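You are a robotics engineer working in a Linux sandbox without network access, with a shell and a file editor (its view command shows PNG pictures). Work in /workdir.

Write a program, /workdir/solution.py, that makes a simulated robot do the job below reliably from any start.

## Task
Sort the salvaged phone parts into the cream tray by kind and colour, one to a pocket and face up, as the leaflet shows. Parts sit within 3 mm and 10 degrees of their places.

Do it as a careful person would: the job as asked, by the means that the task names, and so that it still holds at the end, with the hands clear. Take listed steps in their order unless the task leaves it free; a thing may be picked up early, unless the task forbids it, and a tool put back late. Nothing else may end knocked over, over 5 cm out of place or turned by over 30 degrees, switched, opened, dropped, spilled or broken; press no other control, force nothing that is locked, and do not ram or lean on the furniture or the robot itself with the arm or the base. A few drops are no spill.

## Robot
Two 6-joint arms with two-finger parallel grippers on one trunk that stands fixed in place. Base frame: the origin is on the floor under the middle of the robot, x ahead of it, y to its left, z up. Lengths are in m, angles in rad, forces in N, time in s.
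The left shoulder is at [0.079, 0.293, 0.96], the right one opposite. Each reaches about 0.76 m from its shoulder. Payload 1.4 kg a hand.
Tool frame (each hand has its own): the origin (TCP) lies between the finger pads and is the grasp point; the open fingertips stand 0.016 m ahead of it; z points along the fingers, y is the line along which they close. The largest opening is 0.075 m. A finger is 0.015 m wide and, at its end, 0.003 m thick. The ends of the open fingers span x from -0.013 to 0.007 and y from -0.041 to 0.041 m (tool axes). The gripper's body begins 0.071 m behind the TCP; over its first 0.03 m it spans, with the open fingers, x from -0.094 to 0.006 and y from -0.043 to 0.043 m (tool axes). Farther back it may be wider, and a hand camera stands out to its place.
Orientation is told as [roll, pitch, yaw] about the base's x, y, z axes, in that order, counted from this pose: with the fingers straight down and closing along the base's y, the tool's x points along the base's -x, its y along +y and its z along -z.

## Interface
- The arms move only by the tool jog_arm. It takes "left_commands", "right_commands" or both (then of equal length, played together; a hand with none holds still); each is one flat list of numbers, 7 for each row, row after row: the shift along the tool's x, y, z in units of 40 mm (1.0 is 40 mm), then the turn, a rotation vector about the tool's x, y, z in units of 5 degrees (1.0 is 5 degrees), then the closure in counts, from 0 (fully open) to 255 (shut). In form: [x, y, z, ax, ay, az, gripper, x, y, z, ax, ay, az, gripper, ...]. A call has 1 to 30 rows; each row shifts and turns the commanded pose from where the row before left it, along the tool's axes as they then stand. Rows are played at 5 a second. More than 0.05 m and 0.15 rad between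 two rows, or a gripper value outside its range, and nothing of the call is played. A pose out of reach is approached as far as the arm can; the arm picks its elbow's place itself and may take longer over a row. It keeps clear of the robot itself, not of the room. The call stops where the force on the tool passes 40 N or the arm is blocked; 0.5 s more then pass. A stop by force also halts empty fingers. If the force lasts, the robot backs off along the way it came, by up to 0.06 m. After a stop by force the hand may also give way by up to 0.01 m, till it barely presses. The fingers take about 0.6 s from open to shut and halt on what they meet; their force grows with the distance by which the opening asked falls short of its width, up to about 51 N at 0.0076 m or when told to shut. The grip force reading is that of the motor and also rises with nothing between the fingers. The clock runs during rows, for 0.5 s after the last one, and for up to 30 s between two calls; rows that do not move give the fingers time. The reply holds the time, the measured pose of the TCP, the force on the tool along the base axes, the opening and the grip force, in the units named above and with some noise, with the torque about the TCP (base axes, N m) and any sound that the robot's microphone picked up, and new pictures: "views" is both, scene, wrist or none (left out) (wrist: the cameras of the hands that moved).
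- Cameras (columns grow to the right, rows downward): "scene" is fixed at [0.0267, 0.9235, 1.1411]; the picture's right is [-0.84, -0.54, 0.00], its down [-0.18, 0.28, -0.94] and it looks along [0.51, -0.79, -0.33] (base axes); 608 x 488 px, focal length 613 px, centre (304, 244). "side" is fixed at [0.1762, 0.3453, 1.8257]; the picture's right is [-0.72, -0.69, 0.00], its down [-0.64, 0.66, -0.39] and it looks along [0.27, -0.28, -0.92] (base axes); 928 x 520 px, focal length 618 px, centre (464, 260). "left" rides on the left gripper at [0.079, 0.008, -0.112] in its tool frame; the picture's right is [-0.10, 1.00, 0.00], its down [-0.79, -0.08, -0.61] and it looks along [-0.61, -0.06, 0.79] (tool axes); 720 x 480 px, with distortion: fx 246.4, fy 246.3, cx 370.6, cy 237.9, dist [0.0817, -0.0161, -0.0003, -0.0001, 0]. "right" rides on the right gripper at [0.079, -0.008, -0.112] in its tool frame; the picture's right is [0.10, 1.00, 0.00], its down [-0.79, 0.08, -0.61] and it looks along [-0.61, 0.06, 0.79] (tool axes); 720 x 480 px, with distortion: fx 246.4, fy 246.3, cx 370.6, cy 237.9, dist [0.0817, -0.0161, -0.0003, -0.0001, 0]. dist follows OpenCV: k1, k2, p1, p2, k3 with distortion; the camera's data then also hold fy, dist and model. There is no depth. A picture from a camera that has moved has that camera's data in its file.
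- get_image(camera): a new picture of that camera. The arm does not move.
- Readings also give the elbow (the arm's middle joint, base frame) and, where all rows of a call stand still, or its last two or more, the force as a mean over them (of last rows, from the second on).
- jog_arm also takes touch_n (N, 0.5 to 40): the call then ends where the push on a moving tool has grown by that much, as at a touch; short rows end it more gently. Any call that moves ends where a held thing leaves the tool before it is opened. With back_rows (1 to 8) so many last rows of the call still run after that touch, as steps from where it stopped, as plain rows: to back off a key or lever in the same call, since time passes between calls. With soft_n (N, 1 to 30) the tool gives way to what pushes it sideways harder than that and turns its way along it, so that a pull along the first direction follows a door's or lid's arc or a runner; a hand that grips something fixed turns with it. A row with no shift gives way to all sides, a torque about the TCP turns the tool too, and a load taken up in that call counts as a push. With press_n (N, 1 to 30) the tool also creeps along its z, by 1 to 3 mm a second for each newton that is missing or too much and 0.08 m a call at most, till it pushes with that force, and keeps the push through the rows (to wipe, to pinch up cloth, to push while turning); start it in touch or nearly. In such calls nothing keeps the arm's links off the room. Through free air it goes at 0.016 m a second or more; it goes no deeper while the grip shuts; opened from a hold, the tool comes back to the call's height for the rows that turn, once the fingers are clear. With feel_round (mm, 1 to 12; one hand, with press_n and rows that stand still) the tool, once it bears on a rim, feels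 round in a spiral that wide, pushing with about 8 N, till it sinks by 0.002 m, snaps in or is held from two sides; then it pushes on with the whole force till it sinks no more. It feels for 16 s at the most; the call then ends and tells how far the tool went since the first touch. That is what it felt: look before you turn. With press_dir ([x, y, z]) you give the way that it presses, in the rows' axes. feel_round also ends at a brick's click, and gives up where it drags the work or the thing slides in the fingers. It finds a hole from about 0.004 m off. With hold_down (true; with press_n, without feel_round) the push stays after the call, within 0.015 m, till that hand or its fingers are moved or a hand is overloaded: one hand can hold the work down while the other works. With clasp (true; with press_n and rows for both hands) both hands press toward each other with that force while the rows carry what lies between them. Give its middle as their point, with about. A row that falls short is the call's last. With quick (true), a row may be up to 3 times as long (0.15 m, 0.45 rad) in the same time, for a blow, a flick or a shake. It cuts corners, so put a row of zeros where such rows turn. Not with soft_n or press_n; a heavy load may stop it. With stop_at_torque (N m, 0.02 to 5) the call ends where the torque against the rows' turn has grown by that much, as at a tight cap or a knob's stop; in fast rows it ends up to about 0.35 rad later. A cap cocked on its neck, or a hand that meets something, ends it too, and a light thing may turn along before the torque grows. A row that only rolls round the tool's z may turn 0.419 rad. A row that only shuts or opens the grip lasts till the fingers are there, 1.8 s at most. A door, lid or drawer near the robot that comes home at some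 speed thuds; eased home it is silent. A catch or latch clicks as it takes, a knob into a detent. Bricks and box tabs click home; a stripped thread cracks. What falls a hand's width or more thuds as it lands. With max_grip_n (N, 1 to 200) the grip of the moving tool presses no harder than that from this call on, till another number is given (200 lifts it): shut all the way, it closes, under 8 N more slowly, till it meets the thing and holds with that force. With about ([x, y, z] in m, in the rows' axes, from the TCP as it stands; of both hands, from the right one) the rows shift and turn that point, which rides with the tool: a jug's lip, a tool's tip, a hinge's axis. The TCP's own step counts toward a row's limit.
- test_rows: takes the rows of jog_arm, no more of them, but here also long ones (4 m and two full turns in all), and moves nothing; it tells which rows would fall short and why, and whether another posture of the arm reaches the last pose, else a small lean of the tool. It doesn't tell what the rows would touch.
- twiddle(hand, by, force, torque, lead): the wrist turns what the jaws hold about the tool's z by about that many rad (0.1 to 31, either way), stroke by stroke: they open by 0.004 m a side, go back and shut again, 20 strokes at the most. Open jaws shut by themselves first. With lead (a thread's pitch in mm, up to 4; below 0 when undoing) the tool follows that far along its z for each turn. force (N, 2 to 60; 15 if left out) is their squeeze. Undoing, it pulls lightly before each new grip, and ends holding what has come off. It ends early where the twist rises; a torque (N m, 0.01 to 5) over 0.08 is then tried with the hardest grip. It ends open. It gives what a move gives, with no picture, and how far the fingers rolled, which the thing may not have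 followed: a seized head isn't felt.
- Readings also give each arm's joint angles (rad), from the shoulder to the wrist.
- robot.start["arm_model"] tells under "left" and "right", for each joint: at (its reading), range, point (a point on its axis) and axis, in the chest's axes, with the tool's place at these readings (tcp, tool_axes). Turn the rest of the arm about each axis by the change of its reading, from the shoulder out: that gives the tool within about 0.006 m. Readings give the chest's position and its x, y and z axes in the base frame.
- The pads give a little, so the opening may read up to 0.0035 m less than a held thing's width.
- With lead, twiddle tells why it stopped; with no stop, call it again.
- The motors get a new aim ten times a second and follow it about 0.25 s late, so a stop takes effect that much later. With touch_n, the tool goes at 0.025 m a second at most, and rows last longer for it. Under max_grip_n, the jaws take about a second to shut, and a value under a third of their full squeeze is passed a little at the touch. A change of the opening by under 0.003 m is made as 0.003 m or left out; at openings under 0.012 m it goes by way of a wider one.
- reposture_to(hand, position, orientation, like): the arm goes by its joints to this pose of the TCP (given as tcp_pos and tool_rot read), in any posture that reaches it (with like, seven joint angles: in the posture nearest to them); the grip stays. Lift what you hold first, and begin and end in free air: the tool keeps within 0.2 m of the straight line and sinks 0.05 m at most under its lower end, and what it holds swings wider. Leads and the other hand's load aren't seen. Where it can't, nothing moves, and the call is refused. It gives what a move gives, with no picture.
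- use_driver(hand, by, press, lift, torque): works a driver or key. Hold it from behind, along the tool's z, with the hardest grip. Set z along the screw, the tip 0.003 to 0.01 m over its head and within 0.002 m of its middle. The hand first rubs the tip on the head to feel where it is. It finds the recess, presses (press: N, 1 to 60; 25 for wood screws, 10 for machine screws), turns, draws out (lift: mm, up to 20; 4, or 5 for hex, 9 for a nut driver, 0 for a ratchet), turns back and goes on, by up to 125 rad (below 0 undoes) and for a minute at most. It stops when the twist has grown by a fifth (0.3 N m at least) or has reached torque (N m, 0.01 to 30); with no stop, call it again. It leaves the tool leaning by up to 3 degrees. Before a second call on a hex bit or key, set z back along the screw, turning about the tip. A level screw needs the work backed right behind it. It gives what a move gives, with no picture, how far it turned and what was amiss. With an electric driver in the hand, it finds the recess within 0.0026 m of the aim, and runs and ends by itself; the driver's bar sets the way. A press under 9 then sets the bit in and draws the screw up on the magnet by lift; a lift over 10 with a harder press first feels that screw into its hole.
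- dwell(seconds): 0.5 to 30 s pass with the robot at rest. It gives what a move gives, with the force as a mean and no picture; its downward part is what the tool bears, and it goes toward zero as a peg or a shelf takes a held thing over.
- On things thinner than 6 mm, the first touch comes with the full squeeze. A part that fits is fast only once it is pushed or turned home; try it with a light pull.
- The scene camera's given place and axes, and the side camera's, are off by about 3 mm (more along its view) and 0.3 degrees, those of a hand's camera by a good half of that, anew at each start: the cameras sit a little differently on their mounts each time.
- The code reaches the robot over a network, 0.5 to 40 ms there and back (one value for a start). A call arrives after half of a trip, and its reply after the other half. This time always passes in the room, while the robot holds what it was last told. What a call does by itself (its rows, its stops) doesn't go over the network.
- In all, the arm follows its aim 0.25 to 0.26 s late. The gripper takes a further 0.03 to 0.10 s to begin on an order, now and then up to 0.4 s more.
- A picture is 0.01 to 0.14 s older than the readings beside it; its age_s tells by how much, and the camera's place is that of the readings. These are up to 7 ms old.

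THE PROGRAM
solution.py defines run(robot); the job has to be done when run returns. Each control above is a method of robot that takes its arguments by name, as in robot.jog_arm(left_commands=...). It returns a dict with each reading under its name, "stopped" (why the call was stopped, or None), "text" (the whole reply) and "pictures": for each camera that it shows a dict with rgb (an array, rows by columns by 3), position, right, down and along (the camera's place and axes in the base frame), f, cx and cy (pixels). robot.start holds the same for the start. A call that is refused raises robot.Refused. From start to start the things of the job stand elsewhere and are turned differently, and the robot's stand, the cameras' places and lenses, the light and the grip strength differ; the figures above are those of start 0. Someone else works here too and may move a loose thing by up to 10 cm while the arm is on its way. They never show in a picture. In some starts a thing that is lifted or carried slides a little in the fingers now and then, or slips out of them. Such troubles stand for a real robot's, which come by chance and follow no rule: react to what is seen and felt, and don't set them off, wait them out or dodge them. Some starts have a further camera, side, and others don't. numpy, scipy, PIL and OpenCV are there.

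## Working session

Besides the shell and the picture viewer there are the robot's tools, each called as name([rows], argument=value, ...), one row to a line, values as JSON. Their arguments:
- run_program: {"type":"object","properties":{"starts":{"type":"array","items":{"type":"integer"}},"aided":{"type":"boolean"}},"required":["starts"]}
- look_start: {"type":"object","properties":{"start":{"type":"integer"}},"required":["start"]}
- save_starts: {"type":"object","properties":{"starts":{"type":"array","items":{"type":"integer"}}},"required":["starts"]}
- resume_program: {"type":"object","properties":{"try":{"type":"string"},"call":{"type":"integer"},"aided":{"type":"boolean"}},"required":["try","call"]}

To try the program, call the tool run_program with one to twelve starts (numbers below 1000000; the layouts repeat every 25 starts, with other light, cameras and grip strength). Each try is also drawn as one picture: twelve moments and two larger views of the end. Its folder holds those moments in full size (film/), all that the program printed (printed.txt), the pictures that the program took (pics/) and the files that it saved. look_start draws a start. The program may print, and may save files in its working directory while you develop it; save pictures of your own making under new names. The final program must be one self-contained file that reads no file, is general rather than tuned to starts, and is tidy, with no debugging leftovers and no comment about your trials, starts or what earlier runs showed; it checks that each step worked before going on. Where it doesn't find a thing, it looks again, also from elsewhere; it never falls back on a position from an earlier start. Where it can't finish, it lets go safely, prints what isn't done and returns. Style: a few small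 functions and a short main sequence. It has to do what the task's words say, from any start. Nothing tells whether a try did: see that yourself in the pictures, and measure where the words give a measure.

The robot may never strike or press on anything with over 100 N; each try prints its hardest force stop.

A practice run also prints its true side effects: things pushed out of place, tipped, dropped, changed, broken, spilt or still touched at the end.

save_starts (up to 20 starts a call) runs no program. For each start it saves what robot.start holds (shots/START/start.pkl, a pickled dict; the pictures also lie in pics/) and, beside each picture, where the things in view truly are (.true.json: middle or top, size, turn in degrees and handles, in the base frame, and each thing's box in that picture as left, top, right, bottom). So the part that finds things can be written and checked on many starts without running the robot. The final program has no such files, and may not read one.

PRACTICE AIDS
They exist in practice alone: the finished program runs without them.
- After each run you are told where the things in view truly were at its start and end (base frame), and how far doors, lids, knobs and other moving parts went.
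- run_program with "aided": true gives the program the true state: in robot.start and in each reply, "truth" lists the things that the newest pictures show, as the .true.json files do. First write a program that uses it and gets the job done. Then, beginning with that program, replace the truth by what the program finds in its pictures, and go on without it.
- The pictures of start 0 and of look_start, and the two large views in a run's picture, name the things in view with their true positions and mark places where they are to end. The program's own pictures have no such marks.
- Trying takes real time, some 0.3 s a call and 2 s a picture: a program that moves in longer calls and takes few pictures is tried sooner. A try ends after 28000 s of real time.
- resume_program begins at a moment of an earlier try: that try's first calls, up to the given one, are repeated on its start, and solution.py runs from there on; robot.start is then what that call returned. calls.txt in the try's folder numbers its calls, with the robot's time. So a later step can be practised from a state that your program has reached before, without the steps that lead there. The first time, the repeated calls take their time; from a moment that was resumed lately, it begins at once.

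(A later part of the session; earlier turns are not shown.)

```bash
cd /workdir/dev; cat p1_geometry.py p2_vision.py
```

```text
"""Sorts the phone parts into the tray. All places are told from the middle of the tray's floor, where it is first seen."""
from copy import copy
from dataclasses import dataclass, replace
from itertools import product

import cv2
import numpy as np
from scipy.optimize import linprog
from scipy.spatial.transform import Rotation

MM = 1e-3
norm, inv = np.linalg.norm, np.linalg.inv


# ---------------------------------------------------------------- geometry

def unit(v):
    return v / (norm(v, axis=-1, keepdims=True) + 1e-12)


def turn(v):
    return Rotation.from_rotvec(v).as_matrix()


def pose(p, R=np.eye(3)):
    T = np.eye(4)
    T[:3, :3], T[:3, 3] = R, p
    return T


def level(p, yaw=0.0):
    return pose(p, turn([0, 0, yaw]))


def heading(T):
    return np.arctan2(-T[0, 1], T[1, 1])


def flattened(T, z=0):
    return level([*T[:2, 3], z], heading(T))


def apply(T, P):
    return P @ T[:3, :3].T + T[:3, 3]


def moved(T, d):
    return pose(T[:3, 3] + d[:3], turn(d[3:]) @ T[:3, :3])


def raised(T, dz):
    return pose([0, 0, dz]) @ T


def diff(A, B):
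    return np.r_[(A - B)[:3, 3], Rotation.from_matrix(A[:3, :3] @ B[:3, :3].T).as_rotvec()]


def gap(A, B):
    return norm((A - B)[:2, 3])


def rect(x0, x1, y0, y1):
    return np.array([(x0, y0), (x1, y0), (x1, y1), (x0, y1)], float)


def disc(r, x=0, y=0, n=16):
    a = (np.arange(n) + 0.5) * 2 * np.pi / n
    return np.c_[x + r * np.cos(a), y + r * np.sin(a)]


def rounded(x, y, r):
    corners = disc(r, n=24)
    return corners + np.sign(corners) * [x - r, y - r]


def edges(poly, z, inside=(0, 0, 0), depth=0, style=0, step=2.0):
    """Edge points of a polygon in mm: place, tangent, depth of the side below, style, and how the colour inside differs, if known."""
    rows = []
    for a, b, step in zip(poly, np.roll(poly, -1, 0), np.resize(step, len(poly))):
        n = max(1, int(norm(b - a) / step))
        rows += [[*(a + (b - a) * (i + 0.5) / n) * MM, z * MM, *(b - a) / norm(b - a), 0, depth * MM, style, *inside] for i in range(n)]
    return np.array(rows)


def placed(T, E):
    return np.c_[apply(T, E[:, :3]), E[:, 3:6] @ T[:3, :3].T, E[:, 6:]]


def cells(P):
    """The index of points in a map of the whole table."""
    return tuple(np.clip(np.rint(P[..., :2] / MM).astype(int) + np.array(MAP) // 2, 0, np.array(MAP) - 1).T)


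def paint(canvas, poly, T, value):
    """Fills a polygon (mm, in the frame T) on a map with a pixel for each mm and the origin at its middle."""
    xy = (poly @ T[:2, :2].T + T[:2, 3] / MM + np.array(canvas.shape) // 2)[:, ::-1]
    return cv2.fillPoly(canvas, [(xy * 16).round().astype(np.int32)], float(value), shift=4)


# ---------------------------------------------------------------- the things on the table (sizes in mm)

@dataclass(eq=False)
class Kind:
    name: str
    size: tuple
    edges: np.ndarray
    mark: np.ndarray  # the edges of what is printed in its pocket
    face: float  # the height of the face that is looked for, with its tinted shape, the holes in that, and spots to take its colour from
    tinted: np.ndarray
    holes: tuple
    spots: np.ndarray
    hues: dict = None  # log red / green and log blue / green
    symmetry: int = 1
    grip_at: tuple = (0, 0)  # where to take it by its ends, and by its sides
    tips: tuple = (-2.5, 0.8)  # the best and the greatest height of the fingertips over its underside
    tumbled: bool = False
    steepest: float = 0.7  # the greatest lean of the hand at which its place between the fingers is seen well

    @property
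    def tall(self):
        return self.size[2] > 5


PLATE = np.array([(-11.5, -19.8), (-8.5, -22), (2, -22), (2, -12), (11.5, -12), (11.5, 3.7), (8, 3.7), (8, 15), (3, 15), (3, 22), (-11.5, 22)])
SHIELD, PORT = rect(-10.6, -2.3, 13.8, 21.7), rect(-11.5, -4.1, -4.5, 4.5)
WINDOW, RECESS, FRAME = rect(-5.4, 5.4, -15.4, 1.2), rect(-5.4, 5.4, 3.3, 15.6), rounded(16, 16, 8.2)
LINE, FACING, DYED = 1, 2, 3  # styles of edge: a printed line, one that shows only from its own side, the end of the part's own colour
DARK, LIGHT, GOLD, LENS, ORANGE = (-0.6, -0.6, -0.5), (0.6, 0.6, 0.5), (0.9, 0.4, -0.3), (-0.3, 0.3, 1.1), (0.75, 0, -0.75)
DYES = {'red': (0.91, 0.27, 0.32), 'yellow': (0.77, 0.59, 0.24), 'purple': (0.6, 0.39, 0.7)}
BOARD = Kind('board', (23, 44, 3.2),
             np.vstack([edges(PLATE, 0.7, DARK, 0.7), edges(SHIELD, 2.9), edges(PORT, 3.1),
                        edges(disc(2.2, -7.4, -9.5, 8), 2.2, GOLD), edges(rect(7.9, 9.5, -8.3, 2.3), 2.4, GOLD, step=2.5)]),
             edges(rect(-5.72, 5.72, -10.95, 10.95), 0, DARK, step=3.7), 1, PLATE, (SHIELD, PORT),
             np.array([*product((2, 4), range(-9, 14, 3)), *product((-6, -8), (7, 9, 11))]),
             {'blue': (-0.38, 0.3), 'green': (-0.5, -0.48), 'black': (0.02, -0.04)}, grip_at=(-3.5, -4))
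HOLDER = Kind('holder', (15, 36, 2),
              np.vstack([edges(rect(-7.3, 7.3, -18, 18), 1.5, depth=1.5, style=DYED, step=[1.2, 2.5]),
                         edges(WINDOW[::-1], 1.5, depth=1.5, style=DYED, step=[1.5, 2.5]), edges(rect(-4.5, 4.5, -15.4, -13), 1, DARK, step=[1.5, 2.5])[7:13]]),
              edges(rect(-3.8, 3.8, -8.95, 8.95), 0, DARK, step=3.5), 1.5, rect(-7.3, 7.3, -18, 18), (WINDOW,),
              np.array([*product((-6, 6), range(-16, 17, 4)), *product((-3, 0, 3), (-16.7, 3, 9, 16))]), {'red': (1.02, 0.1), 'yellow': (0.21, -0.72), 'purple': (0.34, 0.5)})
BEZEL = Kind('bezel', (32, 32, 3),
             np.vstack([edges(FRAME, 2.3, depth=2.3), edges(disc(9.5, n=24), 3, DARK), edges(disc(3.7, n=10), 3, LENS)]),
             edges(disc(7.44), 0, style=LINE), 3, disc(9.5), (), disc(13.5), symmetry=4, steepest=0.6)
MODULE = Kind('module', (14, 14, 7.5),
              np.vstack([edges(rect(-6.9, 6.9, -6.9, 6.9), 6, depth=6), edges(rect(-6.4, 6.4, -6.4, 6.4), 6, LIGHT, style=FACING),
                         edges(rect(-7, 7, -7, 7), 0.8, -np.array(GOLD), style=FACING), edges(disc(4.7), 7.3, DARK), edges(disc(2.1, n=10), 7.3, LENS)]),
              edges(disc(2.8), 0, style=LINE), 7.2, disc(1.9), (), disc(6.2), symmetry=4, tips=(2.5, 4), steepest=0.5)
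BODY, STRIPE, BASE = rect(-2.6, 3.6, -6.5, 6.5), rect(2.5, 4.4, -6.9, 6.9), rect(-7, 7, -7, 7)
ON_ITS_SIDE = Kind('module', (7.5, 14, 14),
                   np.vstack([edges(BODY, 13.5, depth=13, step=[1.5, 2]), edges(STRIPE, 13.8, ORANGE, step=1.5),
                              [[*corner * MM, z * MM, 0, 0, 1, 0, 0, 0, 0, 0] for corner in BODY for z in (2.5, 5.5, 8.5, 11.5)]]),
                   None, 13.7, rect(3, 4, -7, 7), (), disc(5) * [0, 1], grip_at=(-2, 0), tips=(2, 6), tumbled=True)
MODULE_BACK = Kind('module', (14, 14, 7.5), np.vstack([edges(BASE, 7.5), edges(BASE * 0.95, 7, DARK, 5.5, FACING)]),
                   None, 7.5, BASE, (), disc(5), symmetry=4, tips=(2, 3.5), tumbled=True)
BOARD_BACK = replace(BOARD, edges=edges(PLATE[::-1] * [1, -1], 3.1, DARK, 0.7), face=3.1, tinted=PLATE * [1, -1], holes=(),
                     spots=BOARD.spots * [1, -1], grip_at=(-3.5, 4), tumbled=True)
BEZEL_BACK = replace(BEZEL, edges=edges(FRAME, 3, depth=2.3), tinted=FRAME, tumbled=True)
HOLDER_BACK = replace(HOLDER, tumbled=True)


@dataclass(eq=False)
class Part:
    """A part where it lies, or as a pocket is to hold it. T is the middle of its underside."""
    kind: Kind
    colour: str
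    T: np.ndarray
    trust: float = 1

    def __str__(self):
        return f'{self.colour} {self.kind.name}' if self.kind.hues else self.kind.name

    @property
    def edges(self):
        E = self.kind.edges.copy()
        E[E[:, 7] == DYED, 8:] = DYES.get(self.colour, 0)
        return E

    def outline(self, margin=0):
        x, y = np.array(self.kind.size[:2]) / 2 + margin
        return rounded(x, y, 2 + margin + 6 * (self.kind.name == 'bezel'))

    def layer(self, z, margin=0, step=0.7):
        """A grid of points over the part, z mm above its underside."""
        x, y = (np.linspace(-half, half, int(2 * half / step) + 2) for half in np.array(self.kind.size[:2]) / 2 + margin)
        return np.stack(np.meshgrid(x, y, z), -1).reshape(-1, 3) * MM

    def touches(self, other, margin):
        a, b = ((part.outline(margin / 2) @ part.T[:2, :2].T + part.T[:2, 3] / MM).astype(np.float32) for part in (self, other))
        return cv2.intersectConvexConvex(a, b)[0] > 0

    def like(self, other):
        return self.kind.name == other.kind.name and self.colour == other.colour

    def fills(self, pocket):
        twist = abs((heading(inv(pocket.T) @ self.T) * self.kind.symmetry + np.pi) % (2 * np.pi) - np.pi) / self.kind.symmetry
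        face_up = self.T[2, 2] > 0.997 and not self.kind.tumbled
        return self.like(pocket) and face_up and twist < 0.16 and gap(self.T, pocket.T) < 0.0021 and self.T[2, 3] < 0.0014

    def hides(self, other):
        """Whether other is only another sighting of this part, or of a piece of it."""
        if other.kind.tall:
            return gap(self.T, other.T) < 0.013 and (self.kind.tall or other.trust < self.trust / 2)
        return gap(self.T, other.T) < (0.012 if other.trust > 0.7 * self.trust else 0.031) and (not self.kind.tall or other.kind is BEZEL)


POCKETS = [Part(kind, colour, pose([x * MM, y * MM, 0])) for kind, colour, x, y in (
    [(BOARD, c, x, y) for c, y in (('blue', 100.3), ('green', 0), ('black', -100.3)) for x in (86.9, 47.8)]
    + [(HOLDER, c, x, y) for c, x in (('red', -7.35), ('yellow', -42.45), ('purple', -77.55)) for y in (-65.2, -124.35)]
    + [(BEZEL, 'black', x, y) for x in (-17.4, -68.55) for y in (43.1, -3.05)]
    + [(MODULE, 'black', x, y) for x in (-17.4, -68.55) for y in (135.5, 97.3)])]
TABLE, MAT_TOP, RIB_TOP, WALL = -7 * MM, -4 * MM, 3 * MM, 3 * MM
MAP = (641, 1201)
RIM, FLOOR = rounded(114.5, 173.5, 30), rounded(102, 160, 18)
DIVIDERS = [rect(18, 24.5, -165, 165), rect(-108, 20, 70, 76.5), rect(-108, 20, -35.5, -29)]
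MAT, RIBS = rounded(160, 95, 12), [rect(-148, 156, y - 9, y + 9) for y in (-46, 46)]


# ---------------------------------------------------------------- pictures

def finger_edges(width):
    lines = np.array([[(-11, 0.05, 9.3), (-26, 0.45, -7.5)], [(6.3, 3.9, 9), (6.3, 7.6, -11)], [(6.3, 10.3, -19), (6.3, 19.6, -41)]]) * MM
    return np.array([[*(a + (b - a) * t), *(b - a) / norm(b - a), 0, 0, 0, 0, 0] for side in (1, -1)
                     for a, b in (lines + [0, width / 2, 0]) * [1, side, 1] for t in np.linspace(0, 1, 12)])


def gripper_hulls(width):
    finger = np.array([(7, 0, 16), (7, 4, 16), (-8, 0, 15), (7, 9, -14), (-30, 0, -14)]) * MM
    root = np.array([(7, 0, -14), (7, 9, -14), (-30, 0, -14), (7, 26, -57), (7, 26, -75), (-60, 0, -45), (-60, 0, -75), (7, 0, -75)]) * MM
    body = np.array(list(product((12, -94), (-50, 50), (-70, -150)))) * MM
    return [(h + [0, width / 2, 0]) * [1, s, 1] for h in (finger, root) for s in (1, -1)] + [body]


def sample(img, uv):
    uv = uv.astype(np.float32)
    return cv2.remap(img, uv[..., 0], uv[..., 1], cv2.INTER_CUBIC if img.dtype == np.float32 else cv2.INTER_NEAREST)


class View:
    """A hand camera's picture, with its pose T, the tray's pose if T was taken from that, and a mask of what the gripper leaves free."""

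    def __init__(self, picture, mount=None, width=0, balance=1):
        axes = np.array([picture[k] for k in ('right', 'down', 'along')]).T
        self.lens, self.T = picture, pose(picture['position'], Rotation.from_matrix(axes).as_matrix())
        self.img = cv2.GaussianBlur(np.float32(picture['rgb'] * balance), (0, 0), 0.6)
        self.tray, self.free = None, np.ones(self.img.shape[:2], np.uint8)
        for hull in gripper_hulls(width) if mount is not None else []:
            cv2.fillConvexPoly(self.free, cv2.convexHull(self.pixels(hull, mount).round().astype(np.int32)), 0)
        self.free = cv2.erode(self.free, np.ones((3, 3)), borderValue=0)

    def pixels(self, P, T=None):
        T = self.T if T is None else T
        q = (P - T[:3, 3]) @ T[:3, :3]
        x, y = np.moveaxis(q[..., :2] / np.maximum(q[..., 2:], 1e-2), -1, 0)
        k1, k2, p1, p2, _ = self.lens['dist']
        r2 = np.minimum(x * x + y * y, 3.6)
        d = 1 + k1 * r2 + k2 * r2 * r2
        x, y = x * d + 2 * p1 * x * y + p2 * (r2 + 2 * x * x), y * d + p1 * (r2 + 2 * y * y) + 2 * p2 * x * y
        return np.stack([self.lens['f'] * x + self.lens['cx'], self.lens['fy'] * y + self.lens['cy']], -1)

    def shows(self, E):
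        """Which of these points are in sight."""
        return sample(self.free, self.pixels(E[None, :, :3]))[0] > 0

    def steepness(self, P):
        """The sine of the angle at which the camera looks down on points."""
        sight = self.T[:3, 3] - P
        return sight[..., 2] / norm(sight, axis=-1)

    def shows_well(self, part):
        return self.shows(placed(part.T, part.kind.edges)).mean() > 0.85 and self.steepness(part.T[:3, 3]) > 0.42

    def from_above(self, middle, shape):
        """The picture as a map of the level plane through middle, a pixel to the mm, and where that map is of use."""
        xs, ys = ((np.arange(n) - n // 2) * MM for n in shape)
        P = middle + np.stack(np.broadcast_arrays(xs[:, None], ys, 0), -1)
        uv = self.pixels(P)
        return np.maximum(sample(self.img, uv), 0), sample(self.free, uv) * (norm(P - self.T[:3, 3], axis=2) < 0.3)

    def profiles(self, E, T, shifts):
        """Edge strength across each visible model edge, and how far a change of T shifts that edge."""
        P, t = E[:, :3].copy(), E[:, 3:6]
        sight = apply(inv(T), self.T[:3, 3]) - P
        facing = (sight * np.cross(t, [0, 0, 1])).sum(1) / norm(sight, axis=1)
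        P[:, 2] -= (facing > 0) * E[:, 6]
        P = apply(T, P)
        uv = self.pixels(P)
        D = np.stack([self.pixels(P + step) - uv for step in np.eye(3) * 1e-5], 2) * 1e5
        n = unit(np.einsum('ijk,ik->ij', D, t @ T[:3, :3].T)[:, ::-1] * [1, -1])
        g = np.einsum('ij,ijk->ik', n, D)
        across = np.arange(shifts[0] - 2, shifts[-1] + 2.1, 0.5)
        colours = sample(self.img, uv[:, None] + across[:, None] * n[:, None])
        step, outside = colours[:, 5:-3] - colours[:, 3:-5], unit(colours[:, :3].mean(1) + 1)
        dye = unit(E[:, 8:] - outside * (E[:, 8:] * outside).sum(1, keepdims=True))  # a contrast that is blind to shadows on the ground
        contrast = np.where(E[:, 7:8] == DYED, 2.2 * dye - 0.22 * outside, E[:, 8:])
        step = np.where(E[:, 8:].any(1)[:, None], np.einsum('ijk,ik->ij', step, contrast), norm(step, axis=2))
        line = (colours[:, 8:] + colours[:, :-8] - 2 * colours[:, 4:-4]).mean(2)
        seen = (sample(self.free, uv[None])[0] > 0) & ((E[:, 7] != FACING) | (facing > 0.2))
        return np.maximum(np.where(E[:, 7:8] == LINE, line, step), 0)[seen], np.c_[g, np.cross(P - T[:3, 3], g)][seen]


def search(S, J, shifts, sigma):
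    """The change of pose, sampled within about sigma, that puts the most edges on strong ones."""
    S, best, dice = S / (S + 30), np.zeros(6), np.random.default_rng(0)
    for spread in (1.3, 0.5, 0.25, 0.12):
        D = best + dice.normal(size=(800, 6)) * sigma * spread
        D[0] = best
        k = np.clip((D @ J.T - shifts[0]) * 2 + 0.5, 0, len(shifts) - 1).astype(int)
        best = D[(S[np.arange(len(S)), k].mean(1) - 0.002 * ((D / sigma) ** 2).sum(1)).argmax()]
    return best


def nearest_peaks(S, shifts):
    peaks = np.where((S[:, 1:-1] >= S[:, 2:]) & (S[:, 1:-1] > S[:, :-2]), S[:, 1:-1], 0)
    i, k = np.arange(len(S)), (peaks * np.exp(-(shifts[1:-1] / shifts[-1]) ** 2)).argmax(1)
    a, b, c = S[i, k], S[i, k + 1], S[i, k + 2]
    return shifts[k + 1] + 0.25 * np.clip((a - c) / np.minimum(a - 2 * b + c, -1e-6), -1, 1), np.clip((peaks[i, k] - 6) / 14, 0, 1)


def fit(E, prior, views, sigma, reaches=(8, 3, 2, 1.5)):
    """Moves an edge model onto the pictures. Gives its pose, the share of edges that agree, and the information matrix."""
    T, sigma = prior, np.array(sigma)
    stiffness = np.diag(sigma ** -2)
    for reach in reaches:
        shifts = np.arange(-reach, reach + 0.1, 0.5)
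        S, J = (np.vstack(a) for a in zip(*[view.profiles(E, T, shifts) for view in views]))
        if len(S) < 8:
            return prior, 0, np.zeros((6, 6))
        if reach > 4:
            T = moved(T, search(S, J, shifts, sigma))
            continue
        e, weight = nearest_peaks(S, shifts)
        d = np.zeros(6)
        for scale in (0.6, 0.4, 0.3, 0.25):
            w = weight / (1 + ((e - J @ d) / (scale * reach)) ** 2) ** 2 / 0.5 ** 2
            H = J.T @ (w[:, None] * J)
            d = np.linalg.solve(H + stiffness, J.T @ (w * e) - stiffness @ diff(T, prior))
        T = moved(T, d)
    return T, (weight * np.exp(-((e - J @ d) / 0.7) ** 2)).sum() / max(len(S), 20), H


# ---------------------------------------------------------------- finding things

LYING, RESTING = [0.002, 0.002, 0.002, 0.05, 0.05, 0.12], [0.001, 0.001, 0.0008, 0.02, 0.02, 0.1]


def matches(feature, valid, poly, holes, yaws, least):
    """Poses on a map at which the feature is high in a shape and low around it, with their correlation, the best first."""
    half, scores = int(norm(poly, axis=1).max() + 4), []
    feature, valid = (cv2.copyMakeBorder(m.astype(np.float32), *[half] * 4, cv2.BORDER_CONSTANT) for m in (feature, valid))
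    for yaw in yaws:
        T = level([0, 0, 0], yaw)
        shape = paint(np.zeros((2 * half + 1,) * 2, np.float32), poly, T, 1)
        window = cv2.dilate(shape, np.ones((7, 7)))
        for hole in holes:
            paint(shape, hole, T, 0)
        n = window.sum()
        shape = (shape - shape.sum() / n) * window
        both, mean, square = (cv2.matchTemplate(m, t / n, cv2.TM_CCORR) for m, t in ((feature, shape), (feature, window), (feature ** 2, window)))
        scores.append(both / np.sqrt((square - mean ** 2 + 0.02) * (shape ** 2).sum() / n))
    best, which = np.max(scores, 0) * valid[half:-half, half:-half], np.argmax(scores, 0)
    peaks = np.argwhere((best == cv2.dilate(best, np.ones((13, 13)))) & (best > least))
    return [(level([*(p - np.array(best.shape) // 2) * MM, 0], yaws[which[*p]]), best[*p]) for p in sorted(peaks, key=lambda p: -best[*p])]


def colour_of(kind, T, view):
    """The colour of a part of this kind at T, or None if the picture shows something else there. Bezels and modules count as black."""
    def logs(spots):
        return np.log(np.maximum(sample(view.img, view.pixels(apply(T, np.c_[spots, [kind.face] * len(spots)] * MM))[None])[0], 0) + 12)

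    def off(seen, hue):
        return norm(seen[:, ::2] - seen[:, 1:2] - hue, axis=1)

    seen = logs(kind.spots)
    if kind.hues:
        votes = {colour: (np.minimum(off(seen, hue), off(seen, np.multiply(hue, 1.4))) < 0.14 + 0.3 * norm(hue)).mean()
                 for colour, hue in kind.hues.items()}
        return max(votes, key=votes.get) if max(votes.values()) > 0.2 else None
    if kind is BEZEL_BACK:
        right = np.vstack([logs(kind.spots * r) for r in (0.2, 0.55, 0.9)]).std(0).max() < 0.08 and off(seen, 0).mean() < 0.3
    elif kind is MODULE_BACK:
        right = (np.median(seen, 0) @ [[1, 0], [0, 1], [-1, -1]] > [1.06, 0.65]).all()
    elif kind is ON_ITS_SIDE:
        right = off(seen, 0).mean() < 0.25 and (np.median(logs(kind.spots + [3.4, 0]) - seen, 0) @ [[1, 1], [0, 0], [0, -1]] > 0.35).all()
    else:
        lens, ring, body = (logs(kind.spots * r) for r in (0.14, 0.54, 0.95))
        plain = np.percentile(off(ring, 0), 75) < 0.25 and ((body - ring).mean(1) > 0.15).mean() > 0.7
        right = plain and (np.median(lens, 0) - np.percentile(ring, 30, 0)) @ [-0.5, -0.5, 1] > 0.08
    return 'black' if right else None


def shows_recess(view, holder):
    """Whether a picture shows a wall of the recess that tells a holder's face from its back."""
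    T, dips = fit(holder.edges, holder.T, [view], LYING)[0], []
    for a, b in zip(RECESS, np.roll(RECESS, -1, 0)):
        P = np.linspace(a, b, 14)[2:-2] + np.arange(-1.5, 4, 0.25)[:, None, None] * unit(b - a)[::-1] * [-1, 1]
        across = np.log(sample(view.img, view.pixels(apply(T, np.insert(P, 2, HOLDER.face, 2) * MM))).mean(1).clip(0) + 8)
        dips.append((np.minimum(across[:8], across[14:]) - across[6:14]).max())
    return max(dips) > 0.12


def slid(T, eye, z):
    """The pose that the eye sees in the same direction at the height z."""
    return pose(eye + (T[:3, 3] - eye) * (z - eye[2]) / (T[2, 3] - eye[2]), T[:3, :3])


def resting(part, T, ground):
    """The pose in which a part at T comes to rest on the ground."""
    P = part.layer(0, -1.2, 2.5) @ T[:3, :3].T
    *slope, z = linprog([0, 0, 1], -np.c_[P[:, :2], np.ones(len(P))], -ground[cells(P + T[:3, 3])], bounds=(-0.8, 0.8)).x
    R = Rotation.align_vectors([[*-np.array(slope), 1]], [T[:3, 2]])[0].as_matrix()
    return pose([*T[:2, 3], z], R @ T[:3, :3])


def refit(part, T, like, view, sigma):
    """Fits a part from the height and tilt of the pose like, with its face where the picture shows that of T."""
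    face = np.array([0, 0, part.kind.face * MM])
    T = slid(pose(apply(T, face), like[:3, :3]), view.T[:3, 3], apply(like, face)[2]) @ pose(-face)
    return fit(part.edges, T, [view], sigma, (5, 3, 2, 1.5))[:2]


def aslant(part, T, view, ground):
    """The best fit for a part that may lie on something unknown. A module is too small to show its distance: tipped, it is taken to touch the ground."""
    tilts = [(0, 0), *disc(0.35, n=6), *disc(0.7, n=10)]
    likes = [T] + [pose([0, 0, z], turn([*tilt, 0]) @ turn([0, 0, heading(T) + yaw]))
                   for z, tilt, yaw in product((-0.002, 0.004), tilts, (0, 0.8) if part.kind is MODULE else (0,))]
    best = max((refit(part, T, like, view, [0.002] * 3 + [0.1, 0.1, 0.25]) for like in likes), key=lambda f: f[1])[0]
    best, share = max((refit(part, best, raised(best, dz), view, LYING) for dz in (-0.003, 0, 0.003)), key=lambda f: f[1])
    if part.kind is MODULE and best[2, 2] < 0.94:
        underside = apply(best, part.layer(0))
        best = refit(part, best, raised(best, ground[cells(underside)].min() - underside[:, 2].min()), view, RESTING)[0]
    return best, share


def locate(part, view, ground, spread, enough):
    """A part's pose near part.T and the share of its edges that agree. It rests on the ground, unless not enough of them agree with that."""
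    T = fit(part.edges, part.T, [view], [spread, spread, 0.001, 0.02, 0.02, 0.1], (max(5, spread * 3000), 5, 3, 2, 1.5))[0]
    rests = [resting(part, moved(T, [*shift, 0, 0, 0, 0]), ground) for shift in [(0, 0), *disc(0.003, n=6), *disc(0.007, n=8)]]
    firsts = [refit(part, T, rest, view, RESTING)[0] for rest in {tuple(np.rint(rest[2] * [12, 12, 0, 700])): rest for rest in rests}.values()]
    best = max((refit(part, S, resting(part, S, ground), view, RESTING) for S in firsts), key=lambda f: f[1] + 0.06 * (f[0][2, 2] > 0.999))
    free = aslant(part, T, view, ground) if best[1] < enough else best
    return free if free[1] > max(best[1] + 0.12, 0.56) else best


def find_parts(view, ground, lost):
    """The parts that a picture seems to show, each with how well its shape matched. The kinds named as lost may also lie tumbled."""
    eye, found = view.T[:3, 3], []
    middle = np.r_[eye[:2] + 0.1 * view.T[:2, 2], 0.003]
    img, valid = view.from_above(middle, (341, 421))
    red, green, blue = np.moveaxis(np.log(img + 12), 2, 0)
    ungreen = 2 * red - 5.2 * green + 2.8 * blue
    features = [(BOARD, -blue, 0.38), (BOARD, ungreen, 0.38), (BOARD_BACK, -blue, 0.5), (BOARD_BACK, ungreen, 0.5),
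                (HOLDER, red - np.minimum(green, blue), 0.35),
                (BEZEL, -green, 0.38), (BEZEL_BACK, -2 * green, 0.5), (BEZEL_BACK, 4 * (blue - red), 0.5), (BEZEL_BACK, red - blue, 0.5),
                (MODULE, 3 * blue - 1.5 * (red + green), 0.29), (ON_ITS_SIDE, 2 * red - 1.2 * blue, 0.3), (MODULE_BACK, red - blue, 0.5)]
    for kind, feature, least in features:
        if not valid.any() or kind.tumbled and kind.name not in lost:
            continue
        feature = np.where(valid, feature - np.median(feature[valid > 0]), 0)
        round_shape = kind in (BEZEL, MODULE)
        yaws = np.radians([0] if round_shape else np.arange(0, 360 / kind.symmetry, 12))
        for T, score in matches(feature, valid, kind.tinted, kind.holes, yaws, least)[:30]:
            T = pose(middle) @ T
            for _ in range(2):
                T = slid(T, eye, ground[cells(T[:3, 3])] + kind.face * MM)
            T = raised(T, -kind.face * MM)
            if view.shows_well(Part(kind, None, T)) and (colour := colour_of(kind, T, view)):
                starts = [T @ level([0, 0, 0], a) for a in np.radians([0, 22, 45, 68] if round_shape else [0, 180])]
                T, share, _ = max((fit(Part(kind, colour, S).edges, S, [view], LYING, (5, 3, 2, 1.5)) for S in starts), key=lambda f: f[1])
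                found += [(Part(kind, colour, T, share * score), score)] if share > 0.27 else []
    return sorted(found, key=lambda f: -f[0].trust)


def find_mat(views):
    """The pose of the blue mat in these pictures, or None."""
    total, count = np.zeros(MAP), np.zeros(MAP)
    for view in views:
        img, valid = view.from_above([0, 0, MAT_TOP], MAP)
        total, count = total + valid * np.log((img[..., 2] + 12) / (img[..., 0] + 12)), count + valid
    if not count.any():
        return None
    blueness = total / np.maximum(count, 1)
    blue = (blueness > np.percentile(blueness[count > 0], 35) + 0.3) & (count > 0)
    for outline in cv2.findContours(cv2.morphologyEx(blue.T.astype(np.uint8), cv2.MORPH_OPEN, np.ones((9, 9))), cv2.RETR_EXTERNAL, cv2.CHAIN_APPROX_SIMPLE)[0]:
        a, b, c, _ = sorted((cv2.boxPoints(cv2.minAreaRect(outline)) - np.array(MAP) // 2) * MM, key=lambda p: p[0])
        if abs(norm(a - b) - 0.19) < 0.012 and norm(c - a) > 0.22:
            yaw = np.arctan((a - b)[0] / (b - a)[1])
            return level([*(a + b) / 2, 0], yaw) @ pose([0.16, 0, 0])
```

```bash
cd /workdir/dev; cat p3_tray.py p4_arm.py p5_scene.py
```

```text
LABELS = {'blue': (-1.1, -0.6, -0.1), 'green': (-1, -0.4, -1), 'black': (-1.4, -1.3, -1.2),
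          'red': (-0.2, -1.3, -1.1), 'yellow': (0, -0.2, -0.8), 'purple': (-0.5, -0.9, -0.1)}
CREAM = (1.06, 1, 0.9)
MARKS = np.vstack([placed(pocket.T, pocket.kind.mark) for pocket in POCKETS])


def find_tray(view):
    """The tray's pose in a picture, from its coloured labels, or None."""
    tint = np.log((view.img + 8) / (cv2.medianBlur(view.lens['rgb'], 41) + 8.0))
    count, blobs, stats, centres = cv2.connectedComponentsWithStats((tint.min(2) < -0.45) * view.free)
    pairs = []
    for i in range(1, count):
        if 15 < stats[i, 4] < 1500:
            colour = np.median(tint[blobs == i], 0)
            name = max(LABELS, key=lambda c: colour @ LABELS[c] / norm(LABELS[c]))
            pairs += [(*pocket.T[:3, 3], *centres[i]) for pocket in POCKETS[:12] if pocket.colour == name]
    if len(pairs) < 10:
        return None
    P, uv = np.hsplit(np.array(pairs), [3])
    K = np.array([[view.lens['f'], 0, view.lens['cx']], [0, view.lens['fy'], view.lens['cy']], [0, 0, 1]])
    dist, dice, best = np.array(view.lens['dist']), np.random.default_rng(0), (4, None)
    rays = np.insert(cv2.undistortPoints(uv[:, None].copy(), K, dist)[:, 0], 2, 1, 1) @ view.T[:3, :3].T
    shifts = -rays * view.T[2, 3] / rays[:, 2:] - P  # true pairs of a label and a blob put the tray in about the same place
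    groups = [np.flatnonzero(norm(shifts - shift, axis=1) < 0.035) for shift in shifts]
    for pick in (dice.choice(group, 3, replace=False) for group in groups if len(group) > 4 for _ in range(60)):
        for r, t in zip(*cv2.solveP3P(P[pick], uv[pick], K, dist, cv2.SOLVEPNP_AP3P)[1:]):
            T = view.T @ pose(t.ravel(), turn(np.nan_to_num(r.ravel())))
            if np.trace(T[:3, :3]) > 2.88 and abs(T[2, 3]) < 0.1:
                best = max(best, (np.exp(-((view.pixels(apply(T, P)) - uv) ** 2).sum(1) / 9).sum(), T), key=lambda b: b[0])
    if best[1] is not None:
        T, share, _ = fit(MARKS, best[1], [view], [0.002] * 3 + [0.01] * 3, (6, 3, 2, 1.5))
        return T if share > 0.55 else None


def white_balance(view):
    """The factors for red, green and blue that give the tray's floor its true colour."""
    floor = np.mgrid[-0.09:0.09:0.005, -0.15:0.15:0.005, 0:1].reshape(3, -1).T
    colour = np.median(sample(view.img, view.pixels(floor[None, view.shows(floor)]))[0], 0)
    return np.array(CREAM) * colour[1] / colour


def refind_tray(view, tray, pockets, landmarks):
    """The pose of a tray that has been shifted, from the dark labels and parts on its floor, or None."""
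    img, valid = view.from_above(tray[:3, 3], (441, 561))
    brightness = np.log(img.min(2) + 25)
    feature = np.where(valid, np.minimum(brightness - cv2.medianBlur(np.uint8(brightness * 40), 61) / 40, 0), 0)
    yaws = heading(tray) + np.radians(np.arange(-36, 37, 3))
    for T, _ in matches(feature, np.ones_like(valid), FLOOR, pockets, yaws, 0.02)[:3]:
        T, share, _ = fit(placed(inv(tray), landmarks), pose(tray[:3, 3]) @ T, [view], [0.003, 0.003, 0.001, 0.005, 0.005, 0.025], (12, 5, 3, 2, 1.5))
        if share > 0.48 and view.shows(placed(T @ inv(tray), landmarks)).sum() > 80:
            return flattened(T)


# ---------------------------------------------------------------- arms

JOINTS = [0, 1, 3, 4, 5, 6]
DOWN = np.diag([-1.0, 1.0, -1.0])
TIP, CAMERA = np.array([0.007, 0, 0.016]), np.array([0.079, 0, -0.112])  # the fingers' foremost corner and the camera, in the tool's frame
BELLY = np.array([(-0.092 * t - 0.008, y, 0.015 - 0.083 * t) for t in np.linspace(0.5, 1, 10) for y in np.linspace(-0.045, 0.045, 15)])  # lowest in a backward lean
BULK = np.array([(x, y, z) for x, z in ((0.06, -0.15), (-0.1, -0.1)) for y in (-0.02, 0.02)])  # what comes nearest to the trunk
WIDE, GRIP_FORCE = 0.075, 12
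LAG, SAG = np.array([4.5, 18.5, 8.5, 6, 7, 7]) / 1000, np.array([0, 4, 0, 1, 0, 0]) / 1000  # how far friction and weight keep each joint off its aim
SCATTER, BACKLASH = np.array([2, 3, 4.5, 3, 2.5, 2]) / 1000, 0.0033
# An arm's reading errors: six joint offsets, the hand's pose on the wrist, the size of the backlash, the place of the base.
ERROR_SIGMA = np.r_[[0.015] * 6, [0.005] * 3, [0.04] * 3, 0.4, 0.2, 0.2, 0.005]
FOUND = 0.42  # the share of a model's edges that must agree with a picture
MODEL_NOISE = np.diag(np.square([0.0008] * 3 + [0.0035] * 3))


def hand(tip, yaw=0.0, lean=0.0):
    """The tool's pose with the fingertips at tip, pointing down and, by lean, ahead."""
    R = turn([0, 0, yaw]) @ turn([0, -lean, 0]) @ DOWN
    return pose(np.asarray(tip) - R @ TIP, R)


class Arm:
    """One arm. It learns from its camera where the hand truly is, and allows for friction when it moves."""

    def __init__(self, robot, side):
        self.robot, self.side, self.sign = robot, side, 1 if side == 'left' else -1
        model = robot.start['arm_model'][side]
        chest = pose(robot.start['chest position'], Rotation.from_matrix(np.array(robot.start['chest axes']).T).as_matrix())
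        self.zero, self.limits = np.array(model['at'])[JOINTS], np.array(model['range'])[JOINTS]
        self.points, self.axes = apply(chest, np.array(model['point'])[JOINTS]), np.array(model['axis'])[JOINTS] @ chest[:3, :3].T
        self.axes /= norm(self.axes, axis=1, keepdims=True)
        self.tool = chest @ pose(model['tcp'], Rotation.from_matrix(np.array(model['tool_axes']).T).as_matrix())
        self.errors, self.doubt = np.r_[np.zeros(15), -0.727], np.diag(ERROR_SIGMA ** 2)
        self.fix, self.slack, self.opening, self.q, self.parked = np.eye(4), 0.0, WIDE, self.zero, False
        self.read(robot.start)
        self.aim, self.steps, self.urge, self.mishaps, self.balance = self.q, 0, np.zeros(6), [], 1
        self.mount = self.given_mount = inv(self.forward(self.q)[0]) @ View(robot.start['pictures'][side]).T

    def forward(self, q):
        T, axes, points = np.eye(4), [], []
        for R, axis, point in zip(turn(self.axes * (q - self.zero)[:, None]), self.axes, self.points):
            axes.append(T[:3, :3] @ axis)
            points.append(apply(T, point))
            T = T @ pose(point - R @ point, R)
        T = T @ self.tool
        return T, np.hstack([np.cross(axes, T[:3, 3] - points), axes]).T

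    def model(self, q, slack, errors):
        T, J = self.forward(q + errors[:6] + np.eye(6)[0] * slack * (1 + errors[12]))
        return pose(errors[13:]) @ T @ moved(np.eye(4), errors[6:12]), J

    def true(self, q):
        T, J = self.model(q, self.slack, self.errors)
        return self.fix @ T, J

    @property
    def T(self):
        return self.true(self.q)[0]

    @property
    def base(self):
        return self.errors[13:]

    def solve(self, T, place, q):
        for _ in range(15):
            F, J = place(q)
            e = diff(T, F)
            if abs(e).max() < 2e-5:
                return q
            d = np.linalg.solve(J.T @ J + 1e-6 * np.eye(6), J.T @ e)
            q = np.clip(q + d / max(1, abs(d).max() / 0.7), *self.limits.T)

    def joints(self, T, margin=0.015):
        """The readings at which the hand is truly at T with the elbow bent, as a straight arm sways. None if out of reach."""
        dx, dy = (T[:3, 3] - self.base - self.points[0])[:2]
        azimuth = np.arctan2(dy, dx)
        roll = (heading(T) - azimuth + np.pi) % (2 * np.pi) - np.pi
        q = self.solve(T, self.true, np.array([-azimuth * self.sign, 0.8, 1.4, 0.5, 1.57, roll * self.sign]))
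        if q is not None and q[2] > 0.42 + 2 * margin and (abs(q - self.limits.mean(1)) < np.ptp(self.limits, axis=1) / 2 - margin).all():
            return q

    def strain(self, T):
        """How awkward a pose is: infinite near the leaflet, table or trunk and out of reach, and higher where something went wrong before."""
        beyond = apply(T, TIP)[0] - 0.055
        near_leaflet = abs(T[1, 3]) < 0.25 and np.arcsin(T[0, 2]) < min(0.53, max(9 * beyond, 4 * beyond) - 0.02)
        near_table = T[2, 0] < -0.78 or apply(T, BELLY[-15:])[:, 2].min() < 0.018
        near_trunk = (apply(T, BULK) - self.base)[:, 0].min() < 0.2
        if near_leaflet or near_table or near_trunk or (q := self.joints(T, 0.12)) is None:
            return np.inf
        limits = (abs(2 * (q - self.limits.mean(1)) / np.ptp(self.limits, axis=1)) ** 4).sum() / 2
        return limits + 0.25 / (q[2] - 0.4) + sum(np.exp(-norm(diff(T, M) * [20, 20, 0, 4, 4, 4]) ** 2) * 0.7 for M in self.mishaps)

    def read(self, reply):
        T = pose(reply[self.side + '_tcp_pos'], Rotation.from_euler('xyz', reply[self.side + '_tool_rot']).as_matrix() @ DOWN)
        q = np.array(reply[self.side + '_joint angles'])[JOINTS]
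        F, J = self.forward(q)
        weights = np.array([20, 20, 20, 4, 4, 4])
        q = q + np.linalg.lstsq(np.vstack([J * weights[:, None], np.eye(6)]), np.r_[diff(T, F) * weights, np.zeros(6)], rcond=None)[0]
        self.slack = np.clip(self.slack + self.q[0] - q[0], -BACKLASH, BACKLASH)
        self.q, self.width = q, reply[self.side + '_grip_width']

    def jog(self, steps, **options):
        rows = [float(v) for step in steps for v in (*step, 255 * (1 - self.opening / WIDE))]
        reply = self.robot.jog_arm(**{self.side + '_commands': rows}, views='none', **options)
        self.read(reply)
        if reply['stopped']:
            self.aim, self.steps = self.q, 0
        return not reply['stopped']

    def drive(self, aim):
        """Takes the commanded pose to that of the joint angles aim, with an even rise or fall. False if the arm was stopped."""
        A, *rough, B = (self.forward(q)[0] for q in np.linspace(self.aim, aim, 7))
        n = int(max(6 * max(map(gap, [A] + rough, rough + [B])) / 0.035, abs(A - B)[2, 3] / 0.012, abs(aim - self.aim).sum() / 0.14)) + 1
        path = [self.forward(q)[0] for q in np.linspace(self.aim, aim, n + 1)]
        path = [raised(T, z - T[2, 3]) for T, z in zip(path, np.linspace(A[2, 3], B[2, 3], n + 1))]
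        steps = [diff(inv(a) @ b, np.eye(4)) / ([0.04] * 3 + [np.radians(5)] * 3) for a, b in zip(path, path[1:] + [B])]
        self.aim = aim
        return all(self.jog(steps[i:i + 30]) for i in range(0, len(steps), 30))

    def step(self, change):
        """Turns the joints by change, allowing for their friction, and learns from the result where the robot's own aim lies."""
        way, before = np.sign(change) * (abs(change) > 0.001), self.q
        urge = np.maximum(self.urge * way, 0)
        if not self.drive(self.q + change + way * (LAG + urge) - SAG):
            return False
        turned = (self.q - before) * way > 0.001
        self.steps, self.urge = self.steps + 1, way * np.minimum(urge + 0.003, 0.018) * ~turned
        self.aim = self.aim + turned * np.clip(self.q + way * LAG - SAG - self.aim, -0.02, 0.02) * max(0.12, 1 / (self.steps + 0.5))
        return True

    def miss(self, T):
        """From the fingertips' pose to theirs at T."""
        return diff(T @ pose(TIP), self.T @ pose(TIP))

    def go(self, T, within=0.008, tries=4):
        if gap(T, self.T) > 0.05:
            self.fix = np.eye(4)
        for _ in range(tries):
            q = self.joints(T)
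            if q is None or not self.step(q - self.q):
                return False
            if norm(self.miss(T)[:3]) < within:
                return True
        return False

    def settle(self, T, within, depth, tries=16):
        """Creeps up on T, to within so much sideways and in height. As a joint that turns stops a little off, it turns few of them."""
        weights = 1 / np.array([within, within, depth, 0.05, 0.05, 0.045])
        if norm(self.miss(T)[3:]) > 0.12:
            self.go(raised(T, 0.01))
        for leeway in np.linspace(1, 1.7, tries):
            F, J = self.true(self.q)
            miss = self.miss(T) * weights
            if max(norm(miss[:2]), *abs(miss[2:])) < leeway:
                return True
            J = np.vstack([J[:3] + np.cross(J[3:].T, F[:3, :3] @ TIP).T, J[3:]]) * weights[:, None]
            changes = [np.linalg.pinv(J * used) @ miss * used for used in list(product((0, 1), repeat=6))[1:]]
            if not self.step(min(changes, key=lambda d: norm(miss - J @ d) ** 2 + norm(J * (SCATTER * (d != 0) + 0.1 * abs(d))) ** 2 / 2)):
                break
        return False

    def shut(self):
        self.opening = 0
        self.jog([np.zeros(6)], max_grip_n=GRIP_FORCE)

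    def open(self, by):
        self.opening = min(self.width + by, WIDE)
        self.jog([np.zeros(6)])

    def reckoned(self, view):
        return self.model(view.q, view.slack, self.errors)[0]

    def look(self):
        view = View(self.robot.get_image(camera=self.side)['pictures'][self.side], self.mount, self.width, self.balance)
        q = self.solve(view.T @ inv(self.given_mount), self.forward, self.q)
        view.q, view.slack = self.q if q is None else q, self.slack
        view.T = self.fix @ self.reckoned(view) @ self.mount
        return view

    def find_fingers(self, view):
        """Sets where the camera sits on the hand, from the outlines of the open fingers."""
        bare = View(view.lens)
        bare.T = self.given_mount
        T, share, _ = fit(finger_edges(self.width), np.eye(4), [bare], [0.002] * 3 + [0.003] * 3, (9, 3, 2, 1.5))
        if share > 0.6:
            view.T = view.T @ inv(self.mount) @ inv(T) @ self.given_mount
            self.mount = inv(T) @ self.given_mount
        return share > 0.6

    def sight(self, view, landmarks):
        """The hand's pose by the landmarks in a picture, the share of them that agree (None if few are in sight) and the information."""
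        centre, steepness = pose((view.T @ inv(self.mount))[:3, 3]), view.steepness(landmarks[:, :3]) * view.shows(landmarks)
        landmarks = landmarks[steepness > np.clip(np.sort(steepness)[-80], 0.25, 0.4)]
        if len(landmarks) < 40:
            return None, None, None
        near, far = (fit(placed(inv(centre), landmarks), centre, [view], np.repeat([0.0025, 0.008], 3) * spread, (*reaches, 5, 3, 2, 1.5))
                     for spread, reaches in ((1, [12]), (2, [20, 8])))
        T, share, H = far if far[1] > max(near[1] + 0.15, 0.5 if len(landmarks) > 100 else 0.65) else near
        return centre @ inv(T) @ view.T @ inv(self.mount), share, H

    def learn(self, view, seen, H):
        """Updates the reading errors from a picture that showed the hand's pose with information H. False if they can't explain it."""
        noise, errors = inv(H + np.eye(6)) + MODEL_NOISE, self.errors
        for _ in range(4):
            F = self.model(view.q, view.slack, errors)[0]
            J = np.array([diff(self.model(view.q, view.slack, errors + d)[0], F) * 1e5 for d in np.eye(16) * 1e-5]).T
            surprise, weight = diff(seen, F) + J @ (errors - self.errors), inv(J @ self.doubt @ J.T + noise)
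            gain = self.doubt @ J.T @ weight
            before, errors = errors, self.errors + gain @ surprise
            if abs(errors - before).max() < 0.005:
                break
        if surprise @ weight @ surprise > 40:
            return False
        self.errors, self.doubt = errors, self.doubt - gain @ J @ self.doubt
        return True

    def adopt(self, view, seen, H):
        """Takes the hand's pose from a picture, as far as that tells it better than the readings."""
        F = self.reckoned(view)
        T = moved(F, np.linalg.solve(H + inv(MODEL_NOISE) / 2, H @ diff(seen, F)))
        view.T, self.fix = T @ self.mount, T @ inv(F)


# ---------------------------------------------------------------- what is known of the table

SURE, CLEAR = 0.25, 0.45  # degrees of trust in a sighting


def in_work_area(T):
    """Whether a place is near enough to the tray, and short of the leaflet with its pictures of parts."""
    x, y = T[:2, 3]
    return abs(y) < 0.5 and (x < 0.24 or abs(y) > 0.25)


class Scene:
    def __init__(self):
        self.tray, self.pockets = np.eye(4), [replace(pocket) for pocket in POCKETS]
        self.parts, self.dropped, self.examined, self.mats, self.surveys = [], [], [], {}, 0
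        self.draw_ground()

    def draw_ground(self):
        self.ground = np.full(MAP, TABLE, np.float32)
        layers = [(poly, T, z) for T in self.mats.values() for poly, z in ((MAT, MAT_TOP), (RIBS[0], RIB_TOP), (RIBS[1], RIB_TOP))]
        layers += [(RIM, self.tray, 0.01), (FLOOR, self.tray, 0)] + [(poly, self.tray, 0.008) for poly in DIVIDERS]
        for pocket in self.pockets:
            x, y = np.array(pocket.kind.size[:2]) / 2
            layers += [(rect(-x - 3, x + 3, -y - 3, y + 3), pocket.T, WALL), (rect(-x - 1, x + 1, -y - 1, y + 1), pocket.T, 0)]
            layers += [] if pocket.kind.tall else [(rect(-x - 4, x + 4, -7, 7), pocket.T, 0)]  # gaps for the fingers
        for poly, T, z in layers:
            paint(self.ground, poly, T, z)

    def height(self, p):
        return self.ground[cells(p)]

    def in_tray(self, T):
        return (abs((inv(self.tray) @ T)[:2, 3]) < RIM.max(0) * MM).all()

    def was_examined(self, part):
        return any(gap(part.T, T) < 0.03 for T in self.examined)

    def move_tray(self, T):
        for thing in self.pockets + [part for part in self.parts if self.in_tray(part.T)]:
            thing.T = T @ inv(self.tray) @ thing.T
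        self.tray = T
        self.draw_ground()

    def locate(self, part, view, spread):
        enough = 0 if part.kind.tumbled else 0.5 if self.in_tray(part.T) else 0.7 if part.kind is MODULE else 0.55
        return locate(part, view, self.ground, spread, enough)

    def seated_unknown(self, view):
        """Parts that seem to lie in pockets that were taken for empty, as find_parts gives them."""
        pockets = [pocket for pocket in self.pockets if not self.filling(pocket) and view.shows_well(pocket)]
        shares = [fit(pocket.edges, pocket.T, [view], RESTING, (5, 3, 2, 1.5))[1] for pocket in pockets]
        return [(replace(pocket, trust=share ** 2), share) for pocket, share in zip(pockets, shares) if share > 0.5]

    def hiding(self, part):
        """The known parts of which this may be only another sighting. A missing part that is clearly seen may also lie on a seated one."""
        others = self.loose() if part.trust > CLEAR and self.missing(part) else self.parts
        return [other for other in self.parts if other.hides(part) and (other in others or other.like(part) and gap(other.T, part.T) < 0.004)]

    def notice(self, view):
        """Adds the parts in a picture. Of two in one place the better sighting stays, and of each sort only the best are taken as sure."""
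        lost = {pocket.kind.name for pocket in POCKETS if self.surveys and self.missing(pocket)}
        for part, score in self.seated_unknown(view) + find_parts(view, self.ground, lost):
            if in_work_area(part.T) and all(other.trust < part.trust for other in self.hiding(part)):
                part.T, share = self.locate(part, view, 0.001)
                part.colour, part.trust = colour_of(part.kind, part.T, view), share * max(score, share)
                least = CLEAR if part.kind in (BOARD_BACK, BEZEL_BACK) else SURE if self.was_examined(part) else 0.15
                if part.colour and view.shows_well(part) and part.trust > least:
                    self.parts.append(part)
        for part in sorted(self.forget(lambda part: True), key=lambda part: -part.trust):
            if not self.hiding(part):
                part.trust = part.trust if self.missing(part) else min(part.trust, SURE)
                self.parts.append(part)

    def forget(self, which):
        gone = list(filter(which, self.loose()))
        self.parts = [part for part in self.parts if part not in gone]
        return gone

    def heights(self, without):
        """The ground with the other parts on it."""
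        heights = self.ground.copy()
        for part in self.parts:
            if part is not without and part.trust > SURE:
                top = apply(part.T, part.layer(part.kind.size[2]))
                np.maximum.at(heights, cells(top), top[:, 2].astype(np.float32))
        return heights

    def rooms(self, T):
        """How far beside a part the fingers may come down. In the tray they must not get outside a pocket's walls."""
        return (0.002,) if self.in_tray(T) else (0.005, 0.003)

    def filling(self, pocket):
        return next((part for part in self.parts if part.trust > SURE and part.fills(pocket)), None)

    def missing(self, part):
        """How many parts of this sort are not known for sure."""
        return sum(map(part.like, POCKETS)) - sum(other.like(part) and other.trust > SURE for other in self.parts)

    def loose(self):
        seated = [self.filling(pocket) for pocket in self.pockets]
        return [part for part in self.parts if part not in seated]

    def in_the_way(self, part, pocket):
        """A loose part that lies on this part or its pocket, or close beside them."""
        return next((other for other in self.loose() if other is not part and other.trust > SURE and (
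            other.touches(pocket, 6) or other.touches(part, 6) and other.kind.size[2] > part.kind.size[2])), None)

    def cover(self):
        """A module on or beside a rib, where it might lie on another part."""
        modules = [part for part in self.loose() if part.kind.tall and part.trust > SURE and not self.in_tray(part.T)
                   and np.isclose(self.height(apply(part.T, part.layer(0, 12))), RIB_TOP).any()]
        return max(modules, key=lambda part: part.T[2, 3], default=None)

    def landmarks(self):
        pairs = [(self.filling(pocket), pocket) for pocket in self.pockets]
        return np.vstack([placed(part.T, part.edges[::3]) if part else placed(pocket.T, pocket.kind.mark) for part, pocket in pairs])

    def dark_patches(self):
        """The outlines of the labels and parts in the pockets, in the tray's frame."""
        shapes = [pocket.kind.tinted if self.filling(pocket) else pocket.kind.mark[:, :2] / MM for pocket in self.pockets]
        return [shape + pocket.T[:2, 3] / MM for shape, pocket in zip(shapes, POCKETS)]
```

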